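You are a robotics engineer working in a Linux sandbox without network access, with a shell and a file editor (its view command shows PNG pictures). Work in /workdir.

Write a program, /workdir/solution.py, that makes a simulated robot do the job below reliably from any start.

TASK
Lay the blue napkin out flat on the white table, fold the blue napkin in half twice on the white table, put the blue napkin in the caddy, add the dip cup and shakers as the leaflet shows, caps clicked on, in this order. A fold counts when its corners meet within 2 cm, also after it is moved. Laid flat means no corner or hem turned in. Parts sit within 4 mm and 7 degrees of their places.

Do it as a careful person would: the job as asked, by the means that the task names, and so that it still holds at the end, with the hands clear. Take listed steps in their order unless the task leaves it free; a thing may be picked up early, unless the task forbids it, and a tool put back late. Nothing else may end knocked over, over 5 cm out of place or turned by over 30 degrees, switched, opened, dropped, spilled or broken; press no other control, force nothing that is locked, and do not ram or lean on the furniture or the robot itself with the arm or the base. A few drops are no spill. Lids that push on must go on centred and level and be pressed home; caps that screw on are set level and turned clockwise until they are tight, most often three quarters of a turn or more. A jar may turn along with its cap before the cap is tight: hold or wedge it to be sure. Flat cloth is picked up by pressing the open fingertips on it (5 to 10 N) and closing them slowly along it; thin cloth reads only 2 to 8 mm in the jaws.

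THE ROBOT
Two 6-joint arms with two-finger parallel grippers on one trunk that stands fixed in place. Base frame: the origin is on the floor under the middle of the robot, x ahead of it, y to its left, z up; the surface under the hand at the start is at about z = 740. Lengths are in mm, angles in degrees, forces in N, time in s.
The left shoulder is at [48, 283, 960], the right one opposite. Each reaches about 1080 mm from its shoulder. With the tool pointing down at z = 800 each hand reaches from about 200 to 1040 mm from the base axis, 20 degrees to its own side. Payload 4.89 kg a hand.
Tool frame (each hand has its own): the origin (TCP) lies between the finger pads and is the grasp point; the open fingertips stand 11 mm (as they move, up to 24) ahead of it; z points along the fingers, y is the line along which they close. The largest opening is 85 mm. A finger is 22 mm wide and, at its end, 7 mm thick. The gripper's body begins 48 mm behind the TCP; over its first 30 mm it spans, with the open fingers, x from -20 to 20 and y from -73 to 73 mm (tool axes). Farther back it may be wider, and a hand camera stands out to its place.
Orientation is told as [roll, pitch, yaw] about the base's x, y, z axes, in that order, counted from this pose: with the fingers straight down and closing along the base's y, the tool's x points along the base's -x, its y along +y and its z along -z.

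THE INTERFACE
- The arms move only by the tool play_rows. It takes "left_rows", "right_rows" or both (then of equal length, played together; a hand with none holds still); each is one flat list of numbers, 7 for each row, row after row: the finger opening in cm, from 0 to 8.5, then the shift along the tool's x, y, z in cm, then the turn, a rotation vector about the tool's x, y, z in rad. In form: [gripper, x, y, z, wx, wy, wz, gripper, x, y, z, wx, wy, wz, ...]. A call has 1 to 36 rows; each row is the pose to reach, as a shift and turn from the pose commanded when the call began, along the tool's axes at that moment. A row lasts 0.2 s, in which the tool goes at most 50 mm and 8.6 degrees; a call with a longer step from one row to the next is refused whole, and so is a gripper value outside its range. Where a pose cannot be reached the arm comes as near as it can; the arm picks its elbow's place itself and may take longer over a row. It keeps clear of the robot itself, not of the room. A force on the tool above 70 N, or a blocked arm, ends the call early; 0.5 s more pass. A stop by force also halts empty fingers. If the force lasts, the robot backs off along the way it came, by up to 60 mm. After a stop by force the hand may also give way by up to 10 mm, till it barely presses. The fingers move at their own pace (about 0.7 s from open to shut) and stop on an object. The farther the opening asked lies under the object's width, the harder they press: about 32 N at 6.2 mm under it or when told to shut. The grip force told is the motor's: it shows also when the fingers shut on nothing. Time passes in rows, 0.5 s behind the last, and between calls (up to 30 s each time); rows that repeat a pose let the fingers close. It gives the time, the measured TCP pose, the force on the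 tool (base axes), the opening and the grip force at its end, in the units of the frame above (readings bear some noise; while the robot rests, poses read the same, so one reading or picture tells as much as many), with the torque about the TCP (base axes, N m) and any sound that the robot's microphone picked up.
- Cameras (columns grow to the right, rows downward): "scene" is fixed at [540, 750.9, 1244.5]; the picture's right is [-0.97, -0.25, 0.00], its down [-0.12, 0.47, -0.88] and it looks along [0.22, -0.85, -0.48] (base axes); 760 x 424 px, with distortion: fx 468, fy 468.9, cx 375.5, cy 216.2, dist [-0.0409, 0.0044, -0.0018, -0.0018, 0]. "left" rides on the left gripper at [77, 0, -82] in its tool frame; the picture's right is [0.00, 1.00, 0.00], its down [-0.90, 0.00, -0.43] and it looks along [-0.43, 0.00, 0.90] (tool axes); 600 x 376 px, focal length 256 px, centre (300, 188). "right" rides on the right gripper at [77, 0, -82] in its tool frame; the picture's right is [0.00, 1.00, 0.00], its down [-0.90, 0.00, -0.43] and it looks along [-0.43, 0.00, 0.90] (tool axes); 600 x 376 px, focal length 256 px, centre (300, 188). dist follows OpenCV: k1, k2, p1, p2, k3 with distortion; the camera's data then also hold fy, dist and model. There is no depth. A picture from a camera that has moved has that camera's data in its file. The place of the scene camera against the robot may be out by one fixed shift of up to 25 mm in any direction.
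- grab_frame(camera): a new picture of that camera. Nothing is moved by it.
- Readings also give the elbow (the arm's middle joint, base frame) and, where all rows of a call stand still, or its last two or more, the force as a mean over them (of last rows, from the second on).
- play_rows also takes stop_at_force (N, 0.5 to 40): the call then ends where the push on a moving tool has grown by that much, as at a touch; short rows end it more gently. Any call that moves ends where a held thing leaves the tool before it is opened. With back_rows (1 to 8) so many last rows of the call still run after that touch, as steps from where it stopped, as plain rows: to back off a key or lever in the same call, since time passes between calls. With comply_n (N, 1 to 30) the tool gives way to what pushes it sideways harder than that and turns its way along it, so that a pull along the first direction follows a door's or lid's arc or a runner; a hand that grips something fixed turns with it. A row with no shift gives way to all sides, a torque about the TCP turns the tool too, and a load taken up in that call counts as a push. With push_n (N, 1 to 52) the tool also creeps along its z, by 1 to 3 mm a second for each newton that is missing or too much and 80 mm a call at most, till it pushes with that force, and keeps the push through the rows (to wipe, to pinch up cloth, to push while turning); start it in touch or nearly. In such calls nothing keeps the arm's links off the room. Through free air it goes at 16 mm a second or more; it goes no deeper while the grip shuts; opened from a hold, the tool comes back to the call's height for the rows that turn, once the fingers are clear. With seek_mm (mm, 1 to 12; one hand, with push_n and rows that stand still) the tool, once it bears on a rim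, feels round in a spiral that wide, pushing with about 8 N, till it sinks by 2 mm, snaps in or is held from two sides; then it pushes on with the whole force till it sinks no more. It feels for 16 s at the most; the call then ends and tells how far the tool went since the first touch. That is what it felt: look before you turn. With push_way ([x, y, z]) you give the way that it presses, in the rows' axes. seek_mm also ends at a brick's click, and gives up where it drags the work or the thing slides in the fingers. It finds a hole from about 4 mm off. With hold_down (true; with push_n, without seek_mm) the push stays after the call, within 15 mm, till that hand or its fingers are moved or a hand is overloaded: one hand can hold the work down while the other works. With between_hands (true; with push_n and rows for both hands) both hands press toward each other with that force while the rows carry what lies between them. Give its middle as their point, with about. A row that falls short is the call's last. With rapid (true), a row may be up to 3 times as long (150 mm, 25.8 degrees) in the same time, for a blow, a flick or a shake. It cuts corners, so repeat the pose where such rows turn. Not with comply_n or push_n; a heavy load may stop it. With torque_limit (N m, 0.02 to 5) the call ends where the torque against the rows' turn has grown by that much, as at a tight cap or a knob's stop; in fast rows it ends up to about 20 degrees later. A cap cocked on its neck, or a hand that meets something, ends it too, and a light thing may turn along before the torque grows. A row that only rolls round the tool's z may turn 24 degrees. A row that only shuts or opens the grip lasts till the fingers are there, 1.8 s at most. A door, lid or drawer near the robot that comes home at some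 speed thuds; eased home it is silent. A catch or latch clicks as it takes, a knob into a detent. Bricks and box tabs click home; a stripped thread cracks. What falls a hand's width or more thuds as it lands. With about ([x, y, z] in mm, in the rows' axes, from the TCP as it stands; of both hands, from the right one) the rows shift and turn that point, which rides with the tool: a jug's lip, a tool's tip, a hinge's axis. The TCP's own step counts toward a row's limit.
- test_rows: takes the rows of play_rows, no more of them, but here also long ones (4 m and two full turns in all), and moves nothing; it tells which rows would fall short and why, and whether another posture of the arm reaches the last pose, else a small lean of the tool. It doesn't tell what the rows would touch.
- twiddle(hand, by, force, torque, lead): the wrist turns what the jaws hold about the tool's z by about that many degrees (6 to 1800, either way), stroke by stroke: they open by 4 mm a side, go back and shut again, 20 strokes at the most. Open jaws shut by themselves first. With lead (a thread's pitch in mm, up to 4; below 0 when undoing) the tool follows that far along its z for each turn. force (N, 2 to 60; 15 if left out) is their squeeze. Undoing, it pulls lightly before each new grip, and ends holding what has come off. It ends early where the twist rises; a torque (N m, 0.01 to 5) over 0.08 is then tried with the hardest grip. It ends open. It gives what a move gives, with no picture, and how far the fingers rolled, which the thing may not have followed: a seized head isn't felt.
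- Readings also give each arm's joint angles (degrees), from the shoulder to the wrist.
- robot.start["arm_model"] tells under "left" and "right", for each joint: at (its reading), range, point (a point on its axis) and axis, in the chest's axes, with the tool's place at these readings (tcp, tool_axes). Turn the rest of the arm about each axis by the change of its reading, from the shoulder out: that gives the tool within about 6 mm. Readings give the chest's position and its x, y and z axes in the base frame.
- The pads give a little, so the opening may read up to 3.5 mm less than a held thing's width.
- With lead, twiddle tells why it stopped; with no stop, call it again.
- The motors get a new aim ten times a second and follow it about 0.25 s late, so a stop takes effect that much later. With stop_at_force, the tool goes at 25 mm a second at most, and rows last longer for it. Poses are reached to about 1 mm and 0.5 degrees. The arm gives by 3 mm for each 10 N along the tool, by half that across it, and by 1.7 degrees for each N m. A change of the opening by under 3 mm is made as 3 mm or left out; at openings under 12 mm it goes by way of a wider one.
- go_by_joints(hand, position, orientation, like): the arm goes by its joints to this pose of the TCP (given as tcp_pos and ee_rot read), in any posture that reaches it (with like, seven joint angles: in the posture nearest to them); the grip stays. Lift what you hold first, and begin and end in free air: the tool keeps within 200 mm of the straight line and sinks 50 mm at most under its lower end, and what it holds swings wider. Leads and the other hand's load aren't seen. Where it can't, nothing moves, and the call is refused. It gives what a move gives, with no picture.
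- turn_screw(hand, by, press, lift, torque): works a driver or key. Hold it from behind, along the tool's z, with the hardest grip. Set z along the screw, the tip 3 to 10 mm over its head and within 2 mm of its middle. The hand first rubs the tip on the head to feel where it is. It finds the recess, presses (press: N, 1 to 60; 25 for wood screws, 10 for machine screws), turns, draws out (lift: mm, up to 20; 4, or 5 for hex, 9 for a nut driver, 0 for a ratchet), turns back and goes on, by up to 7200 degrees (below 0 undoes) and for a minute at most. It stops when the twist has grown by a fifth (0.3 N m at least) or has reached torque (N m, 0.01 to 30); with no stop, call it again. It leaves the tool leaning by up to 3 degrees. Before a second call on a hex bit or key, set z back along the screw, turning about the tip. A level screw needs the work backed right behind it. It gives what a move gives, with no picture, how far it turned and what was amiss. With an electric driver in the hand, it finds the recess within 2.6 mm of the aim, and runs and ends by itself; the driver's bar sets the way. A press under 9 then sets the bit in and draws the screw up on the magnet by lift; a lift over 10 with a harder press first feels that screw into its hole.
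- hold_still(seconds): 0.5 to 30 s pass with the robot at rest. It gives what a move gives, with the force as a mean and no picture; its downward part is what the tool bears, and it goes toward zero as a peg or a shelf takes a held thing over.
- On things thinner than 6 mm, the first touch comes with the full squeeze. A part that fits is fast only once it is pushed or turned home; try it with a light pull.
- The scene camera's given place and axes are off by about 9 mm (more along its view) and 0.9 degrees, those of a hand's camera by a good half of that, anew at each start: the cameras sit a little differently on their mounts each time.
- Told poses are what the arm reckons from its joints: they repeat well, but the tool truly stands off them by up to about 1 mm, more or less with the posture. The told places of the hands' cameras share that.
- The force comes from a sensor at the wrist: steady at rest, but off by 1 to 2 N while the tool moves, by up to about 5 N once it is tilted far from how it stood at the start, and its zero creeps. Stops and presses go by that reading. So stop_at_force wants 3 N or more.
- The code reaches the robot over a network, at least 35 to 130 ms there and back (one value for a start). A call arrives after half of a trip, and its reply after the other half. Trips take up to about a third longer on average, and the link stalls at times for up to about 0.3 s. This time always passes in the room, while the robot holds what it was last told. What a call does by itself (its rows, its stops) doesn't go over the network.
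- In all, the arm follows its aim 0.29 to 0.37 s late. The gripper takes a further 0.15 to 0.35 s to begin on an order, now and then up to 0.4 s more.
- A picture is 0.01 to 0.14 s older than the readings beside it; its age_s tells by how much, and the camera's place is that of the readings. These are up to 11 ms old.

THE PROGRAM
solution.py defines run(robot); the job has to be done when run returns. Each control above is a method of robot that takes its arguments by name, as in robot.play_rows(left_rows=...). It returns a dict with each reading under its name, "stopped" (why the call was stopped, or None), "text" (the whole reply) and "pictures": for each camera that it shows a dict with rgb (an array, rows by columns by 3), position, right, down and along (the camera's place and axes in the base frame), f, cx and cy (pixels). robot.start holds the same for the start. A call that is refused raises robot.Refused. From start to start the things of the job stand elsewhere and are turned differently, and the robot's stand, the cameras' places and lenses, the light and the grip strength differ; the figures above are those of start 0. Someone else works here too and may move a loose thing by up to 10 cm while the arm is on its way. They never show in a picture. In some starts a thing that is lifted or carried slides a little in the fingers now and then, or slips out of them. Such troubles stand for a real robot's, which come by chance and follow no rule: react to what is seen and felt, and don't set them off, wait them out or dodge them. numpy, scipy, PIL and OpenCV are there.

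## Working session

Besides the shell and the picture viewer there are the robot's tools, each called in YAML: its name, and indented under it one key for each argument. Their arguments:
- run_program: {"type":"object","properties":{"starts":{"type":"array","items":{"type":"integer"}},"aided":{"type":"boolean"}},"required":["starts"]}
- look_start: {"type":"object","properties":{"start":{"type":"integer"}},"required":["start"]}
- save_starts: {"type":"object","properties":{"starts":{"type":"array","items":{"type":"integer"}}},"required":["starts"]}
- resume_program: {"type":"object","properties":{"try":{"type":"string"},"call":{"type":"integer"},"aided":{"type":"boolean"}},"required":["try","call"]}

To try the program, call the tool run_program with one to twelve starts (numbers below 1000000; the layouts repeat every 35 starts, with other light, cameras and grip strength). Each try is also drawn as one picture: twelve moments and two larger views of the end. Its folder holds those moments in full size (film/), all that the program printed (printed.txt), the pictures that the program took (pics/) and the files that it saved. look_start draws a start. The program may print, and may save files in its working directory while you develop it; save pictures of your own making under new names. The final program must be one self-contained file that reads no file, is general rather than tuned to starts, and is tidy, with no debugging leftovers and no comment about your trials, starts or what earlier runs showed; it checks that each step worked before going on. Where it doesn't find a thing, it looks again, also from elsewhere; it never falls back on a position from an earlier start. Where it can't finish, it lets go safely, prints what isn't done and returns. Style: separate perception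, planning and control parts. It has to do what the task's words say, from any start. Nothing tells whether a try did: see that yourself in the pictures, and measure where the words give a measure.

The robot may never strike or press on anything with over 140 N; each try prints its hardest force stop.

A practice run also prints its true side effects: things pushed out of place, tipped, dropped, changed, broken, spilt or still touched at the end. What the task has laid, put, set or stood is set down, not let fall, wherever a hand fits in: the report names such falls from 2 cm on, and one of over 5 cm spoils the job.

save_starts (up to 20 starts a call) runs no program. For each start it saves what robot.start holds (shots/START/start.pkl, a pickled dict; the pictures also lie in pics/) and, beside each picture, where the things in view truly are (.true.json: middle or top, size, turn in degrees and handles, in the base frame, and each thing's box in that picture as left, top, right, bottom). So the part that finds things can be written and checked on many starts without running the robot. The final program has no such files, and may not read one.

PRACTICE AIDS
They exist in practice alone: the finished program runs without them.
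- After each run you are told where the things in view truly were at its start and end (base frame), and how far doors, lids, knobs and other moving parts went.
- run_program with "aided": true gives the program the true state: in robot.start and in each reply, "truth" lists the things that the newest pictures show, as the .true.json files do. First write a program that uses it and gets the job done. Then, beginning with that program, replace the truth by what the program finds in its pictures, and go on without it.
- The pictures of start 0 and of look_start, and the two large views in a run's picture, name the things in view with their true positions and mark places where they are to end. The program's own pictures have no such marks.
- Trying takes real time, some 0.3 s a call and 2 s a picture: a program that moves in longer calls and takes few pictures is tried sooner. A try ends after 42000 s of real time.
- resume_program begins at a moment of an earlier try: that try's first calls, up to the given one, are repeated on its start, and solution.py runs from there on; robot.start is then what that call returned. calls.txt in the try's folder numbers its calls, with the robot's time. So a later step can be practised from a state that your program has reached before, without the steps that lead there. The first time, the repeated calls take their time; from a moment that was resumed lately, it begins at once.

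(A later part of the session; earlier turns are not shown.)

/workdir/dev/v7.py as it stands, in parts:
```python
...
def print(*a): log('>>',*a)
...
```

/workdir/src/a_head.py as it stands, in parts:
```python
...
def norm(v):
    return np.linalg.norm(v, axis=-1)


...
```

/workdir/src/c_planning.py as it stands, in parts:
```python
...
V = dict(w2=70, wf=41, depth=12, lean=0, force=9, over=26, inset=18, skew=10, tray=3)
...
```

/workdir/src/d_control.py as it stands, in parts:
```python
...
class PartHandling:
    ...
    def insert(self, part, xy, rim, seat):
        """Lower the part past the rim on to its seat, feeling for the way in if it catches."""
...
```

```bash
cd /workdir && cat > dev/stg.py <<'E'
import json,glob,sys,numpy as np
def cycles(p):
  for f in sorted(glob.glob('/workdir/runs/%s_start*/stages.jsonl'%p)):
    L=[json.loads(l) for l in open(f)]
    for c in sorted({r['cyc'] for r in L}):
        S=[r for r in L if r['cyc']==c]; K0=np.array(S[0]['K']); m=K0.mean(0); side=S[0]['side']
        idx=lambda bot,low:[k for k in range(4) if (K0[k,0]>m[0])==bot and ((K0[k,1]-m[1])*side<0)==low][0]
        o=[idx(False,True),idx(True,True),idx(True,False),idx(False,False)]
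        for r in S: r['K']=np.array(r['K'])[o]; r['dir']=f.rsplit('/',1)[0]
        yield f.split('/')[-2][9:]+'.%d'%c,side,S
def frame(r,side):
    P=np.array(r['P']); u=P[0,:2]-P[1,:2]; u/=np.linalg.norm(u); return np.array([u[1],-u[0]]),u
if __name__=='__main__':
  f=lambda v:'(%3.0f,%3.0f)'%tuple(v)
  for name,side,S in cycles(sys.argv[1]):
    s=name+' '
    for r in S:
        K=r['K']; t=r['tag']
        if sys.argv[2]=='1' and t in('h1','l1','F1','F1t'):
            if t[0]=='F': a=np.array(r['ahead']); l=np.array([-a[1],a[0]])
            else: a,l=frame(r,side)
            d=[K[0]-K[1],K[3]-K[2]]
            s+=' %s%s'%(t,r.get('skew',''))+''.join(f((-x[2] if t=='h1' else -x[:2]@a,side*x[:2]@l)) for x in d)
        if sys.argv[2]=='2':
            if t=='F1t': a=np.array(r['ahead']); l=np.array([-a[1],a[0]])*side; B=K; s+='d%3.0f'%(((K[0]-K[1]+K[3]-K[2])[:2]@l)/2)
            if t=='d2': s+=' w%d f%2d'%(r['V']['w2'],r['V']['force'])
            if t=='p2': s+=' gather'+' '.join('%2.0f'%(x[:2]@l*g) for x,g in zip(K-B,(1,1,-1,-1)))+' j%4.1f'%r['w'][side>0]
            if t in('u2','h2'): s+=' |%s '%t+' '.join('%3.0f'%(x) for x in K[:3,2]-K[3,2])
            if t=='h2': s+=' y '+' '.join('%3.0f'%(x) for x in -side*(K[:3,1]-K[3,1]))+' j%4.1f'%r['w'][side>0]
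            if t in('l2','F2'): s+=' |%s'%t+''.join(f(x) for x in (K[:3]-K[3])[:,:2]*(1,-side))
            if t=='F2': s+='<%.0f>'%np.linalg.norm(K[:,None]-K[None],axis=-1).max()
    print(s)
E
python3 dev/stg.py 057 1; echo; python3 dev/stg.py 057 2; grep -h ">>" runs/057*/log.txt | cut -d'>' -f3 | cut -c1-70 | sort | uniq -c
```

```text
112.0  h1(  8,  3)( -5,-10) l110( 10,  3)(  3, -6) h1(  6,  3)( -5, -9) l10( 12,  3)(  2, -7) F1( 12,  3)(  2, -7) F1t( 11,  3)(  3, -8)
112.1  h1( -2,  7)(  2,  5) l110(  7,  9)(  0,  0) h1( -2,  7)(  2,  4) l10(  6, 10)(  0,  2) F1(  7, 10)(  0,  2) F1t(  6, 10)( -0,  1)
113.0  h1( -1, -9)(  6, -1) l110(  4, -7)(  9, -5) h1( -1, -8)(  4, -1) l10(  3, -7)(  7, -5) F1(  3, -6)(  7, -5) F1t(  4, -7)(  8, -5)
113.1  h1( -1, -7)( -2, -7) l110(  6, -6)(  6, -8) h1( -1, -8)( -3, -7) l10(  7, -6)(  5, -8) F1(  8, -6)(  5, -8) F1t(  7, -5)(  4, -9)
114.0  h1( -1,  7)( -1, 14) l110(  4,  8)(  3,  6) h1( -3,  7)( -2, 11) l10(  3,  6)(  3,  8) F1(  3,  6)(  3,  8) F1t(  2,  7)(  5,  8)
114.1  h1(-12,-15)( -1, -7) l110(-18,-11)(  5,-16) h1(-17,-16)( -1,-11) l10(-19,-11)(  2,-17) F1(-18,-11)(  3,-16) F1t(-18,-13)(  3,-17)
115.0  h1( -2,  5)(  3, -4) l110( -7,  7)(  3, -5) h1( -4,  6)(  3, -4) l10( -6,  8)(  2, -3) F1( -5,  9)(  2, -3) F1t( -5,  8)(  2, -3)
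115.1  h1(  4,  5)(  9, -3) l110( -2,  6)(  6, -4) h1(  3,  6)(  5,  0) l10( -1,  6)(  7, -4) F1( -1,  6)(  7, -4) F1t( -2,  5)(  7, -4)
116.0  h1(  5, -2)( -1,-10) l110(  3, -1)(  2, -8) h1(  4, -2)( -1, -9) l10(  4,  0)(  1, -7) F1(  3,  0)(  1, -7) F1t(  4, -1)(  1, -8)
116.1  h1(  1,  7)( 15, 24) l110(  7,  5)( 22,  1) h1( -1,  8)(  3, 14) l10(  7,  5)( 22,  3) F1(  7,  6)( 22,  1) F1t(  8,  5)( 24, -0)
117.0  h1(  2, 12)(  2,  2) l110(  6,  9)(  3, -0) h1(  1, 11)(  2,  2) l10(  7, 10)( -0, -1) F1(  7, 10)(  0, -1) F1t(  6, 11)(  2,  0)
117.1  h1(  3, 18)(  7, -3) l110(  6, 11)(  1,  1) h1(  1, 19)(  5, -4) l10(  6, 12)(  1,  2) F1(  6, 12)(  1,  2) F1t(  6, 13)(  1,  2)
118.0  h1(  1, -2)( -1, -4) l110( -1, -0)(  4, -7) h1( -1, -1)( -1, -5) l10(  0,  0)(  3, -6) F1(  0,  1)(  3, -5) F1t( -0,  1)(  4, -6)
118.1  h1( 10, -1)( -2, -6) l110( -2,  3)(  1,-10) h1(  5,  1)( -2, -6) l10(  0,  4)(  0, -9) F1( -0,  4)(  0, -9) F1t( -0,  3)( -0, -8)
119.0  h1( -1,  2)( -1,  5) l110(  3,  2)(  8, -4) h1( -2,  5)(  2,  7) l10(  2,  3)(  5, -5) F1(  2,  2)(  6, -4) F1t(  2,  3)(  7, -4)
119.1  h1(  4,  7)( -2,  3) l110(  4,  8)(  1,  0) h1(  3,  6)( -1,  3) l10(  5,  9)( -0,  1) F1(  5,  9)(  0,  1) F1t(  4,  9)( -0,  1)
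120.0  h1( -0,  3)( -0, -1) l110(  2,  1)(  3, -4) h1( -1,  2)( -1, -1) l10(  2,  2)(  2, -3) F1(  2,  2)(  1, -3) F1t(  3,  2)(  1, -3)
120.1  h1(  3,  5)(  1,  5) l110(  6,  8)( -3,  0) h1(  3,  6)( -0,  5) l10(  7,  8)( -3,  1) F1(  7,  8)( -3,  1) F1t(  6,  8)( -2,  2)
121.0  h1( -3, 13)(-15, 13) l110(  6, 18)(-14, 17) h1( -6, 15)(-16, 14) l10(  7, 19)(-15, 18) F1(  7, 19)(-14, 18) F1t(  6, 19)(-13, 16)
121.1  h1(  1, -5)( -4,-16) l110(  5, -5)( -0,-17) h1( -0, -4)( -4,-15) l10(  5, -3)( -3,-17) F1(  5, -3)( -3,-17) F1t(  4, -2)( -2,-17)
122.0  h1(-25,  4)( -4,-13) l110(-14,  3)( -2, -6) h1(-24,  1)( -4,-14) l10(-13,  1)( -4, -6) F1(-13,  1)( -3, -6) F1t(-12,  2)( -3, -5)
122.1  h1(  4, -8)(  3, -1) l110(  8,  2)(  2, -3) h1(  3, -8)(  2, -0) l10(  9,  3)(  2, -2) F1(  9,  3)(  2, -2) F1t(  8,  3)(  3, -2)
123.0  h1(  1, -0)(  3, -3) l110(  4, -1)(  5, -7) h1(  1, -1)(  1, -4) l10(  6, -1)(  4, -6) F1(  6, -0)(  4, -6) F1t(  4, -2)(  4, -7)
123.1  h1(  4,  3)( -4,-16) l110(  5,  5)( -0,-14) h1(  3,  2)( -4,-16) l10(  5,  5)( -2,-14) F1(  5,  5)( -1,-15) F1t(  5,  6)( -3,-13)

112.0 d -2 w72 f 7 gather43 30 31 32 j 5.5 |u2   1  -6  -9 |h2   1  -5  -9 y   5 -13  -0 j 3.2 |l2(  6,  4)(  6, -6)( -3,  1) |F2(  6,  5)(  6, -5)( -3,  1)<11>
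112.1 d  5 w78 f 7 gather38 33 38 38 j 6.4 |u2  13  -9 -11 |h2  13  -8 -10 y  -1  -7 -11 j 3.7 |l2( 14,  2)( -7,-10)(-10, -7) |F2( 14,  2)( -6,-10)( -9, -7)<25>
113.0 d -6 w78 f 7 gather39 37 35 40 j 6.5 |u2  -6   1 -19 |h2  -7   0 -19 y  -1  -7 -21 j 3.2 |l2( 11,  3)( 12, -3)(-13,-13) |F2( 12,  4)( 13, -2)(-12,-12)<29>
113.1 d -7 w78 f 7 gather35 34 38 40 j 8.5 |u2 -14 -51 -51 |h2 -13 -62 -64 y  -3 -104 -88 j 7.9 |l2(-12, -7)(-66,-114)(-66,-101) |F2(-12, -7)(-66,-113)(-67,-100)<131>
114.0 d  7 w72 f15 gather32 32 34 41 j 2.7 |u2  -5 -19   0 |h2  -1 -19   0 y -12 -18 -16 j 2.7 |l2(  4, -9)(-14,-18)(  0, -9) |F2(  5, -8)(-13,-17)(  1, -8)<25>
114.1 d-15 w78 f 7 gather34 31 34 36 j 8.8 |u2 -17 -48 -56 |h2 -17 -59 -80 y -19 -133 -102 j 2.0 |l2(-20,-12)(-80,-139)(-79,-106) |F2(-17,-11)(-77,-138)(-77,-104)<158>
115.0 d  3 w78 f15 gather39 43 46 46 j76.0
115.1 d  0 w72 f15 gather29 28 33 34 j 7.9 |u2  -1 -12 -14 |h2  -3 -13 -15 y  -6 -10 -18 j 3.2 |l2(  3,  1)( -2, -0)( -6, -4) |F2(  5,  2)( -2, -0)( -5, -4)<15>
116.0 d -4 w72 f15 gather31 31 33 34 j 7.7 |u2  -9 -13 -14 |h2 -11 -13 -15 y   4  -3   2 j 3.2 |l2(  3, 11)(  2,  8)( -8,  4) |F2(  4, 11)(  3,  7)( -7,  4)<20>
116.1 d  2 w78 f 7 gather43 40 25 44 j 2.4 |u2   1  -8 -21 |h2   1  -9 -18 y -19 -19 -37 j 2.4 |l2(  5,-15)( -6,-20)(-21,-38) |F2(  5,-15)( -6,-21)(-22,-38)<44>
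117.0 d  5 w78 f15 gather39 34 39 42 j 3.2 |u2   7 -15 -12 |h2  10 -13 -10 y  -2 -10 -10 j 3.2 |l2( 26,  7)( -2, -2)( -3, -5) |F2( 28, 11)(  0,  1)( -2, -2)<33>
117.1 d  7 w78 f15 gather38 33 38 48 j 2.8 |u2  17 -16 -25 |h2  15 -17 -46 y  -5 -17 -47 j 2.8 |l2( 12, -3)(-12,-13)(-45,-43) |F2( 12, -2)(-12,-12)(-46,-42)<71>
118.0 d -2 w78 f15 gather36 37 38 37 j87.9
118.1 d -3 w72 f 7 gather37 31 25 30 j 5.6 |u2  10  -2 -22 |h2  11  -1 -21 y  14  -4  -9 j 2.8 |l2( 18, 18)( 11,  8)(-18, -5) |F2( 19, 18)( 12,  8)(-17, -5)<43>
119.0 d -0 w72 f15 gather29 30 34 39 j 4.1 |u2  -1  -5  -1 |h2  -2  -7  -1 y  -2  -2  -5 j 3.7 |l2(  3,  4)( -3, -0)( -2, -3) |F2(  3,  5)( -3,  1)( -2, -3)<21>
119.1 d  5 w78 f 7 gather46 38 34 40 j 3.1 |u2  15  -6  -1 |h2  15  -6  -1 y  15   6   1 j 3.1 |l2( 16,  8)( -2, -1)(  0, -3) |F2( 16,  7)( -2, -2)(  0, -4)<20>
120.0 d -0 w78 f 7 gather35 35 44 45 j 2.9 |u2 -19 -27  -5 |h2 -21 -32  -6 y -15 -19  -7 j 2.9 |l2( -8,-10)(-24,-16)( -2, -2) |F2( -8,-10)(-24,-16)( -3, -1)<30>
120.1 d  5 w72 f 7 gather33 32 32 37 j 8.4 |u2 -14 -59  -5 |h2 -12 -59  -5 y -22 -65  -7 j 3.2 |l2( -6,-15)(-55,-59)( -2,  0) |F2( -7,-15)(-55,-58)( -3,  0)<80>
121.0 d 17 w72 f 7 gather35 33 28 34 j 6.0 |u2  16  -3   5 |h2  21   1   7 y   1   8 -11 j 4.4 |l2( 29,  7)( 10,  4)(  7, -5) |F2( 30,  8)( 11,  5)(  7, -4)<31>
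121.1 d-10 w78 f 7 gather51 45 35 42 j 3.7 |u2 -13 -15 -29 |h2 -11 -15 -28 y   0  -5  -1 j 3.7 |l2( -3,  9)( -4,  2)(-24,  1) |F2( -2,  8)( -4,  1)(-24,  0)<31>
122.0 d -2 w78 f15 gather35 36 31 35 j 9.2 |u2   8 -34 -34 |h2   9 -57 -58 y   6 -93 -102 j 8.8 |l2( 12, 10)(-56,-83)(-56,-99) |F2( 11, 11)(-56,-82)(-56,-98)<128>
122.1 d  0 w78 f 7 gather36 36 39 39 j 9.5 |u2  -2  -2 -17 |h2   0  -3 -18 y  -0 -11  -7 j 8.5 |l2(  7, -0)(  1, -5)(-12, -6) |F2(  8, -0)(  2, -5)(-11, -6)<20>
123.0 d -4 w78 f 7 gather42 41 34 46 j 3.2 |u2  -8 -19 -24 |h2  -8 -20 -24 y  -5 -19 -13 j 3.2 |l2( -4, -0)(-12,-11)(-18, -6) |F2( -4, -0)(-13,-11)(-19, -6)<20>
123.1 d -4 w78 f15 gather42 42 36 37 j 8.7 |u2  -9 -19 -18 |h2  -8 -18 -16 y   5  -5   2 j 3.2 |l2(  0,  8)(-14, -1)(-13,  8) |F2(  0,  8)(-13, -1)(-13,  8)<25>
      2  CYCLE stopped in row 4 (right hand): the held thing left the tool; th
      1  CYCLE the right hand pinched no cloth
      1  trying again: stopped in row 1 (left hand): the held thing left the t
      1  trying again: stopped in row 1 (right hand): the held thing left the 
      1  trying again: stopped in row 10 (left hand): the held thing left the 
      1  trying again: stopped in row 16 (left hand): the held thing left the 
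      1  trying again: stopped in row 8 (left hand): the held thing left the t
      1  trying again: the fingers did not come to rest on the cloth
      8  trying again: the left hand pinched no cloth
      1  trying again: the pepper shaker is no longer where it was seen
      2  trying again: the right hand pinched no cloth
      1  trying again: the salt shaker is not in the fingers
```

```bash
cd /workdir && cp -r src dev/src_057 && cat > dev/stg3.py <<'E'
import sys; sys.path.insert(0,'dev')
from stg import *
for name,side,S in cycles(sys.argv[1]):
    s=''; rep=0
    for r in S:
        K=r['K']; t=r['tag']
        def q(l,y):  # along (longer +), by halves: lower half minus upper half at the grip
            g=1 if rep%2 else -1
            return '%4.0f %4.0f y%3.0f'%(g*(l[0]-l[3]),g*(l[1]-l[2]),g*(y[0]+y[1]-y[2]-y[3])/2)
        if t=='U': rep+=1; V=r['V']; s='%s o%d i%d dz%2d sl%2d U'%(name,V['over'],V['inset'],V['dz'],V['slant'])+q(K[:,0],K[:,1])
        if t=='p3': s+=' |grip'+q(K[:,0],K[:,1])+' j%4.1f %4.1f'%tuple(r['w'])
        if t=='h3': s+=' |hang'+q(-K[:,2],K[:,1])
        if t in('l3','T'): s+=' |'+t+q(-K[:,0],K[:,1])
        if t=='T': print(s,'<%.0f>'%np.linalg.norm(K[:,None]-K[None],axis=-1).max())
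E
python3 dev/stg3.py 057; grep -n -A3 "not in the fingers" runs/057_start121/log.txt | cut -c1-250; grep -B8 "not in the fingers" runs/057_start121/log.txt | cut -c1-250; diff dev/src_051/c_planning.py dev/src_050/c_planning.py | grep '^<' | head -70
```

```text
112.0 o24 i16 dz-5 sl 0 U  -7  -10 y  0 |grip   2   -4 y  4 j 3.2  2.3 |hang   9   -2 y -0 |l3  16    1 y -3 |T  16    1 y -4 <17>
112.0 o32 i16 dz 0 sl 0 U -14   -0 y -4 |grip -14   -0 y -4 j 3.2  4.4 |hang  20   27 y 29 |l3  29   28 y 34 |T  27   28 y 33 <50>
112.1 o32 i24 dz-5 sl25 U -16   -3 y  2 |grip -16   -4 y  2 j 4.8  3.2 |hang -13   -2 y  8 |l3 -12   -2 y  6 |T -12   -2 y  6 <23>
112.1 o24 i24 dz 0 sl25 U  12    2 y  6 |grip  17    3 y  7 j 2.8  3.2 |hang  22    5 y  6 |l3  28   10 y  7 |T  29   10 y  8 <33>
113.0 o32 i24 dz 0 sl25 U  -9  -22 y-11 |grip  -4  -18 y -9 j 4.9  4.0 |hang  -2  -16 y-15 |l3   9  -11 y -8 |T   8  -11 y -7 <20>
113.0 o32 i24 dz 0 sl 0 U  -8   11 y -7 |grip   2   14 y -9 j 6.5  2.9 |hang   4   14 y-10 |l3  11   23 y -8 |T  12   23 y -8 <30>
114.0 o32 i24 dz 0 sl 0 U  -7   13 y -8 |grip  -6   13 y -7 j 2.0  2.7 |hang  26   14 y 12 |l3  29   19 y 22 |T  29   19 y 22 <125>
115.1 o24 i24 dz-5 sl 0 U  -4   -3 y  4 |grip   7   -4 y -0 j 5.2  3.6 |hang   9    0 y -0 |l3   9    0 y -2 |T   9    0 y -2 <19>
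115.1 o32 i16 dz-5 sl25 U  -6   -0 y -2 |grip   5    2 y  2 j 5.9  3.2 |hang   7   -0 y  2 |l3   2    1 y -0 |T   3    1 y -0 <24>
116.1 o32 i24 dz 0 sl 0 U  -8  -12 y  4 |grip  -8  -13 y  4 j13.1 12.8 |hang  24  -10 y -8 |l3  36  -11 y -6 |T  36  -10 y -7 <55>
117.0 o24 i24 dz-5 sl25 U -28   -2 y 10 |grip -22    0 y  8 j 8.8  3.6 |hang -17    1 y 15 |l3 -15    3 y 10 |T -15    3 y 10 <25>
117.0 o32 i24 dz-5 sl25 U  17   -2 y 10 |grip  19   -0 y 10 j 6.8  4.0 |hang  23    3 y 14 |l3  25    8 y 18 |T  25    8 y 18 <34>
118.1 o32 i16 dz-5 sl 0 U -18  -28 y 18 |grip -18  -28 y 18 j 8.7  5.3 |hang  16  -12 y  6 |l3  16   -9 y  2 |T  14   -9 y  2 <91>
119.0 o32 i16 dz-5 sl25 U  -2    3 y  4 |grip   1    2 y  2 j 6.8  6.1 |hang   9    8 y -6 |l3  10    6 y -6 |T  10    6 y -6 <14>
119.0 o24 i16 dz-5 sl 0 U  -8   -6 y -6 |grip  -5   -5 y -8 j11.2  7.5 |hang  -3   -6 y-20 |l3   4   -3 y-15 |T   4   -3 y-16 <21>
119.1 o32 i16 dz 0 sl 0 U -16    2 y  6 |grip -13    2 y  5 j 5.1  2.0 |hang  27    6 y -8 |l3  37    6 y-12 |T  36    6 y-12 <44>
119.1 o24 i16 dz-5 sl25 U -31   -5 y-12 |grip -27   -4 y-11 j 5.4  4.8 |hang -24   -5 y-10 |l3 -17   -4 y -8 |T -17   -4 y -8 <23>
120.0 o32 i16 dz-5 sl 0 U   7   20 y 14 |grip   9   21 y 13 j 3.5 10.4 |hang  38   27 y 33 |l3  42   30 y 36 |T  41   29 y 36 <62>
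121.0 o32 i16 dz-5 sl 0 U -28   -1 y-11 |grip -15    4 y -4 j 6.9  5.3 |hang  -2    2 y -1 |l3  -1    9 y -6 |T  -1    9 y -6 <13>
121.0 o24 i16 dz-5 sl25 U   2   -8 y -6 |grip   8   -6 y -8 j 6.0  3.2 |hang  13   -0 y -2 |l3  17    2 y-11 |T  18    2 y-12 <30>
121.1 o24 i16 dz-5 sl25 U   5  -19 y -6 |grip   7  -19 y-10 j 2.3  6.0 |hang   7   -6 y -2 |l3   0  -12 y-14 |T   0  -12 y-14 <77>
122.1 o32 i24 dz 0 sl 0 U  -9  -13 y  3 |grip  -1  -14 y  0 j 6.0  6.5 |hang  25  -30 y -2 |l3  28  -23 y -4 |T  28  -23 y -3 <56>
122.1 o24 i16 dz-5 sl 0 U -28   25 y -2 |grip -20   25 y -0 j 2.8  7.2 |hang -20   31 y -4 |l3  -9   29 y -2 |T  -9   29 y -2 <40>
123.0 o24 i16 dz 0 sl 0 U   4   -6 y -2 |grip   3   -7 y -2 j 7.6  2.8 |hang   7   -1 y -6 |l3  17   -1 y -5 |T  17   -1 y -6 <20>
123.0 o32 i24 dz 0 sl 0 U -14    2 y -6 |grip  -1   13 y  5 j 2.3  3.2 |hang  26   33 y  5 |l3  35   39 y 18 |T  34   38 y 18 <45>
123.1 o24 i24 dz-5 sl25 U   0   -2 y  1 |grip  10    3 y -1 j 3.2  3.9 |hang  14    7 y -2 |l3   3   11 y-10 |T   2   11 y-10 <17>
123.1 o24 i24 dz 0 sl25 U  -2  -10 y-10 |grip   5   -4 y -6 j 7.6  3.2 |hang  -7   -0 y -4 |l3   1    7 y -2 |T   1    7 y -1 <18>
8:[103 c55 92s] >> trying again: the salt shaker is not in the fingers
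9-[110 c61 100s] napkin [793.5 279.6] size [162.4 198.6] ang 19 sides [127.6 170.8 138.1 107.7] cover 0.180 TRUE open 0.21 top 801 K [[702, 318, 741], [736, 210, 742], [832, 316, 781], [831, 375, 741]] near [113, 113, 71, 71] max 190
10-[146 c86 157s] see_parts False 622.9211098727149 [('sha', 559, 368), ('sha', 724, 391), ('dip', 877, 412), ('pep', 653, 433)]
11-[163 c90 169s] napkin [793.6 279.9] size [163.3 198. ] ang 19 sides [126.7 169.5 138.4 109. ] cover 0.180 TRUE open 0.21 top 801 K [[702, 318, 741], [736, 210, 742], [832, 316, 781], [831, 375, 741]] near [113, 113, 71, 71] max 190
[35 c18 27s] calibrate Caddy(middle=array([ 689.9, -315.1]), angle=np.float64(-0.0803836805088408)) Table(front=np.float64(503.89284724436186), left_end=None, work_y=np.float64(42.921109872714794)) {'left': array([ 3.6, -1.8,  2.4, -0. , -0. ,  0.3])
[41 c22 32s] napkin [791.9 291.1] size [171.8 209.5] ang 15 sides [127.7 169.  165.  112.6] cover 0.200 TRUE open 0.21 top 801 K [[702, 318, 741], [736, 210, 742], [832, 316, 781], [831, 375, 741]] near [113, 113, 71, 71] max 190
[47 c26 37s] napkin [793.  281.3] size [162.7 194.2] ang 19 sides [126.6 171.1 138.4 106.2] cover 0.179 TRUE open 0.21 top 801 K [[702, 318, 741], [736, 210, 742], [832, 316, 781], [831, 375, 741]] near [113, 113, 71, 71] max 190
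[64 c39 59s] see_parts True 622.9211098727149 [('sha', 654, 330), ('sha', 725, 391), ('dip', 877, 412), ('sal', 627, 224), ('pep', 636, 443)]
[72 c41 65s] pinpoint shaker cap [656.  331.4] err[-0.   2.4] z748 tilt0
[88 c49 78s] set_down left shaker cap [560.9 367.9] -50 err[-1.1  1.9] z748 tilt0
[91 c51 82s] pinpoint salt shaker [627.9 224.8] err[-1.1  1.8] z775 tilt0
[103 c55 92s] >> trying again: the salt shaker is not in the fingers
< SHUT_TIP = 24.0
< V = dict(lean=20, apex=0.8, delta=3, inset=13, release=26, over=26, h=6)
<     """Ways that pull an open napkin up to the table's front, if it's far off."""
<         wipes[hand] = steps(start, start.but(xy=start.xy - (spare, 0)), 10)
<     return wipes if max(norm(way[0].xy - way[-1].xy) for way in wipes.values()) > 8 else None
<     """A way on which the fingers spread and one of them sweeps out over the hem."""
<             return steps(start, end, 10)
<             beside = wipes[OTHER[hand]][-1]
<             if (norm(beside.xy - stroke[-1].xy) < 215
<                     or not arms_clear({hand: stroke[-1], OTHER[hand]: beside})):
< def plan_slide(napkin, presses, stages):
<     """Ways for pressed hands that move the napkin as one piece through (middle, angle) stages.
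< 
<     Each press is a spot and a yaw in the napkin's own frame.
<     """
<     frames = [Pose(napkin.middle, PINCH_Z - 4, bearing(napkin.ahead))]
<     for middle, angle in stages:
<         count = max(norm(middle - frames[-1].xy) / 10, abs(angle - frames[-1].yaw) / 4, 6)
<         frames += steps(frames[-1], frames[-1].but(xy=middle, yaw=angle), int(count))[1:]
<     return {hand: [frame.but(xy=frame.xy + x * heading(frame.yaw) + y * heading(frame.yaw + 90),
<                              yaw=frame.yaw + yaw, opening=80) for frame in frames]
<             for hand, (x, y, yaw) in presses.items()}
< 
< 
< def plan_first_overhang(napkin, table):
<     """Pull the open napkin's near hem over the table's edge."""
<     length = napkin.size[0]
<     presses = {hand: (50 - length / 2, 110 * SIDE[hand], 0) for hand in HANDS}
<     y = np.clip(0, table.work_y - 45, table.work_y + 45)
<     return plan_slide(napkin, presses, [(vec(table.front + length / 2 - V["over"], y), 0)])
< 
< 
< def plan_second_overhang(napkin, table):
<     """Turn the once folded napkin lengthways, with one end over the table's edge."""
<     presses = {hand: (0, 105 * SIDE[hand], -90 * SIDE[hand]) for hand in HANDS}
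<     middle = vec(table.front + napkin.size[1] / 2 - V["over"], np.clip(0, table.work_y - 45, table.work_y + 45))
<     return plan_slide(napkin, presses, [(middle, 0), (middle, -90)])
< 
< 
< def plan_corner_overhang(napkin, table):
<     """Turn the twice folded napkin till its loose corners, at the far right, overhang the edge."""
<     middle, tip = table.spot(135), norm(napkin.size) / 2
<     return plan_slide(napkin, {"right": (0, 0, 45)}, [(middle, 0), (middle, -135), (table.spot(tip - V["overT"]), -135)])
< 
< 
< def edge_grip(table, y, yaw, lean=0.0):
<     """A slanted hand at the table's edge, with one finger over and one under what overhangs it."""
<     return Pose(vec(table.front - 4, y), TABLE_Z + 3, yaw, 50, (lean, -EDGE_SLANT)).backed_off(SHUT_TIP)
< 
< 
< def plan_fold(napkin, table):
<     """For each hand, the grip on a near corner and the way that lays it on the far corner."""
<     near_right, far_right, far_left, near_left = napkin.square_corners()
<     aside = (far_left + far_right - near_left - near_right)[1] / 2
<     plans = {}
<     for hand, near, far in zip(HANDS, (near_left, near_right), (far_left, far_right)):
<         start = vec(table.front - 4, near[1] - V["inset"] * SIDE[hand])
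<         goal = vec(far[0] - (start[0] - near[0]) - V["delta"], start[1] + aside)
<         grip = edge_grip(table, start[1], -90 * SIDE[hand], -5 * SIDE[hand])
<         apex = V["apex"] * (goal - start)[0] / 2
<         arc = ((0.1, 0.3 * apex, -EDGE_SLANT), (0.3, 0.75 * apex, -30), (0.5, apex, -10), (0.7, 0.7 * apex, V["lean"] / 2),
<                (0.9, 0.25 * apex + 5, V["lean"]), (1, V["h"], V["lean"]))
<         plans[hand] = grip, [Pose(start + share * (goal - start), TABLE_Z + 3 + up, grip.yaw, 0,
<                                   (grip.tilt[0], slant)).backed_off(SHUT_TIP) for share, up, slant in arc]
<     return plans
```

```bash
cd /workdir; ls; ls dev; wc -l src/*; cat src/a_head.py
```

```text
__pycache__
dev
pics
runs
shots
solution.py
src
start0
a.jpg
b.jpg
build.sh
cal.py
cor.py
cyc.py
e1.py
e2.py
e3.py
e4.py
e5.py
e6.py
e7.py
ed.py
f1.py
f10.py
f11.py
f12.py
f2.py
f3.py
f4.py
f5.py
f6.py
f7.py
f8.py
f9.py
fake.py
fs.py
g1.py
h1.py
hs.py
i1.py
i2.py
i3.py
i4.py
j1.py
j10.py
j2.py
j3.py
j4.py
j5.py
j6.py
j7.py
j8.py
j9.py
leaf.py
leaf2.py
lg.sh
lib.py
m1.py
m2.py
mont.py
mounts.pkl
off.py
pic.py
reg.py
rel.py
res.sh
sheet.py
sheet_left_0.jpg
sheet_left_1.jpg
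sheet_left_2.jpg
sheet_right_0.jpg
sheet_right_1.jpg
sheet_right_2.jpg
sheet_scene_0.jpg
sheet_scene_1.jpg
sheet_scene_2.jpg
show.sh
sm.py
src_033
src_047
src_050
src_051
src_052
src_057
stg.py
stg3.py
sum.py
t.py
t1.py
t2.py
t3.py
t4.py
t5.py
top.py
tt.py
v1.py
v2.py
v3.py
v4.py
v5.py
v6.py
v7.py
wrap.py
  160 src/a_head.py
  466 src/b_perception.py
  375 src/c_planning.py
  578 src/d_control.py
  182 src/e_job.py
 1761 total
"""Lay the napkin flat, fold it twice, put it in the caddy, add the cup and the capped shakers.

Lengths are in mm and angles in degrees, in the robot's base frame.
The parts of this file: geometry, perception, planning, control, the job.
"""
import itertools
from collections import Counter
from contextlib import suppress
from dataclasses import dataclass, replace

import cv2
import numpy as np
from scipy.ndimage import map_coordinates, maximum_filter1d, uniform_filter1d
from scipy.optimize import least_squares
from scipy.spatial.transform import Rotation

HANDS = ("left", "right")
SIDE = {"left": 1, "right": -1}
OTHER = {"left": "right", "right": "left"}
TABLE_Z = 740.0
OPEN = 85.0

NAPKIN_SIDE = 333.0
STRIPE_PITCH = 33.2
STRIPE_HALF_WIDTH = 2.5

CADDY_HALF = np.array([140.0, 108.0])
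CADDY_TOP = TABLE_Z + 27
TRAY_MIDDLE = (-32.0, 0.0)
TRAY_HALF = 102.0
TRAY_FLOOR = TABLE_Z + 5
WELL_FLOOR = TABLE_Z + 8

CUP, SALT, PEPPER, CAP = "dip cup", "salt shaker", "pepper shaker", "shaker cap"
KINDS = (CUP, SALT, PEPPER, CAP, CAP)
HEIGHT = {CUP: 44.0, SALT: 70.0, PEPPER: 70.0, CAP: 16.0}
PART_RADIUS = 20.0
CAP_FOOT = WELL_FLOOR + 60

# The leaflet's order and places, in the caddy's frame (x towards the wells).
WELLS = {CUP: (108.0, 0.0), SALT: (108.0, 74.0), PEPPER: (108.0, -74.0)}


class Setback(Exception):
    """A step did not work; it can be tried again after a new look."""


class GiveUp(Exception):
    """The job cannot be finished."""


# --------------------------------------------------------------------------------------
# Geometry
# --------------------------------------------------------------------------------------

def vec(*numbers):
    return np.array(numbers, float)


def norm(v):
    return np.linalg.norm(v, axis=-1)


def unit(v):
    return v / np.maximum(norm(v), 1e-9)[..., None]


def left_of(v):
    return np.stack([-v[..., 1], v[..., 0]], -1)


def heading(degrees):
    angle = np.radians(degrees)
    return np.stack([np.cos(angle), np.sin(angle)], -1)


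def bearing(v):
    """The direction of v, from -90 to 270."""
    return 90 + np.degrees(np.arctan2(-v[0], v[1]))


def at_height(xy, z):
    xy = np.asarray(xy, float)
    return np.concatenate([xy, np.broadcast_to(z, xy.shape[:-1])[..., None]], -1)


def turn(rotation_vector):
    return Rotation.from_rotvec(np.radians(rotation_vector)).as_matrix()


FINGERS_DOWN = np.diag([-1.0, 1.0, -1.0])


@dataclass(frozen=True)
class Pose:
    """A hand's pose: turned by yaw about the vertical, then tilted about a level axis."""

    xy: np.ndarray
    z: float
    yaw: float = 0.0
    opening: float = OPEN
    tilt: np.ndarray = (0.0, 0.0)

    @classmethod
    def from_numbers(cls, n):
        return cls(n[:2], n[2], n[3], n[4], n[5:])

    def numbers(self):
        return vec(*self.xy, self.z, self.yaw, self.opening, *self.tilt)

    def position(self):
        return vec(*self.xy, self.z)

    def axes(self):
        return turn([*self.tilt, 0]) @ turn([0, 0, self.yaw]) @ FINGERS_DOWN

    def but(self, **changes):
        return replace(self, **changes)

    def raised(self, by):
        return self.but(z=self.z + by)

    def backed_off(self, by):
        x, y, z = self.position() - by * self.axes()[:, 2]
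        return self.but(xy=vec(x, y), z=z)


def steps(start, end, count):
    """Evenly spaced poses from one to the other, both included."""
    return [Pose.from_numbers(n) for n in np.linspace(start.numbers(), end.numbers(), count + 1)]


@dataclass
class Caddy:
    middle: np.ndarray
    angle: float

    def to_base(self, local):
        local, ahead = np.asarray(local, float), heading(self.angle)
        return self.middle + local[..., :1] * ahead + local[..., 1:] * left_of(ahead)

    def to_local(self, xy):
        ahead = heading(self.angle)
        return (xy - self.middle) @ np.stack([ahead, left_of(ahead)], 1)

    def distance(self, xy):
        return norm(np.maximum(abs(self.to_local(xy)) - CADDY_HALF, 0))


@dataclass(eq=False)
class Part:
    kind: str
    xy: np.ndarray
    foot: float = TABLE_Z

    @property
    def top(self):
        return self.foot + HEIGHT[self.kind]
```

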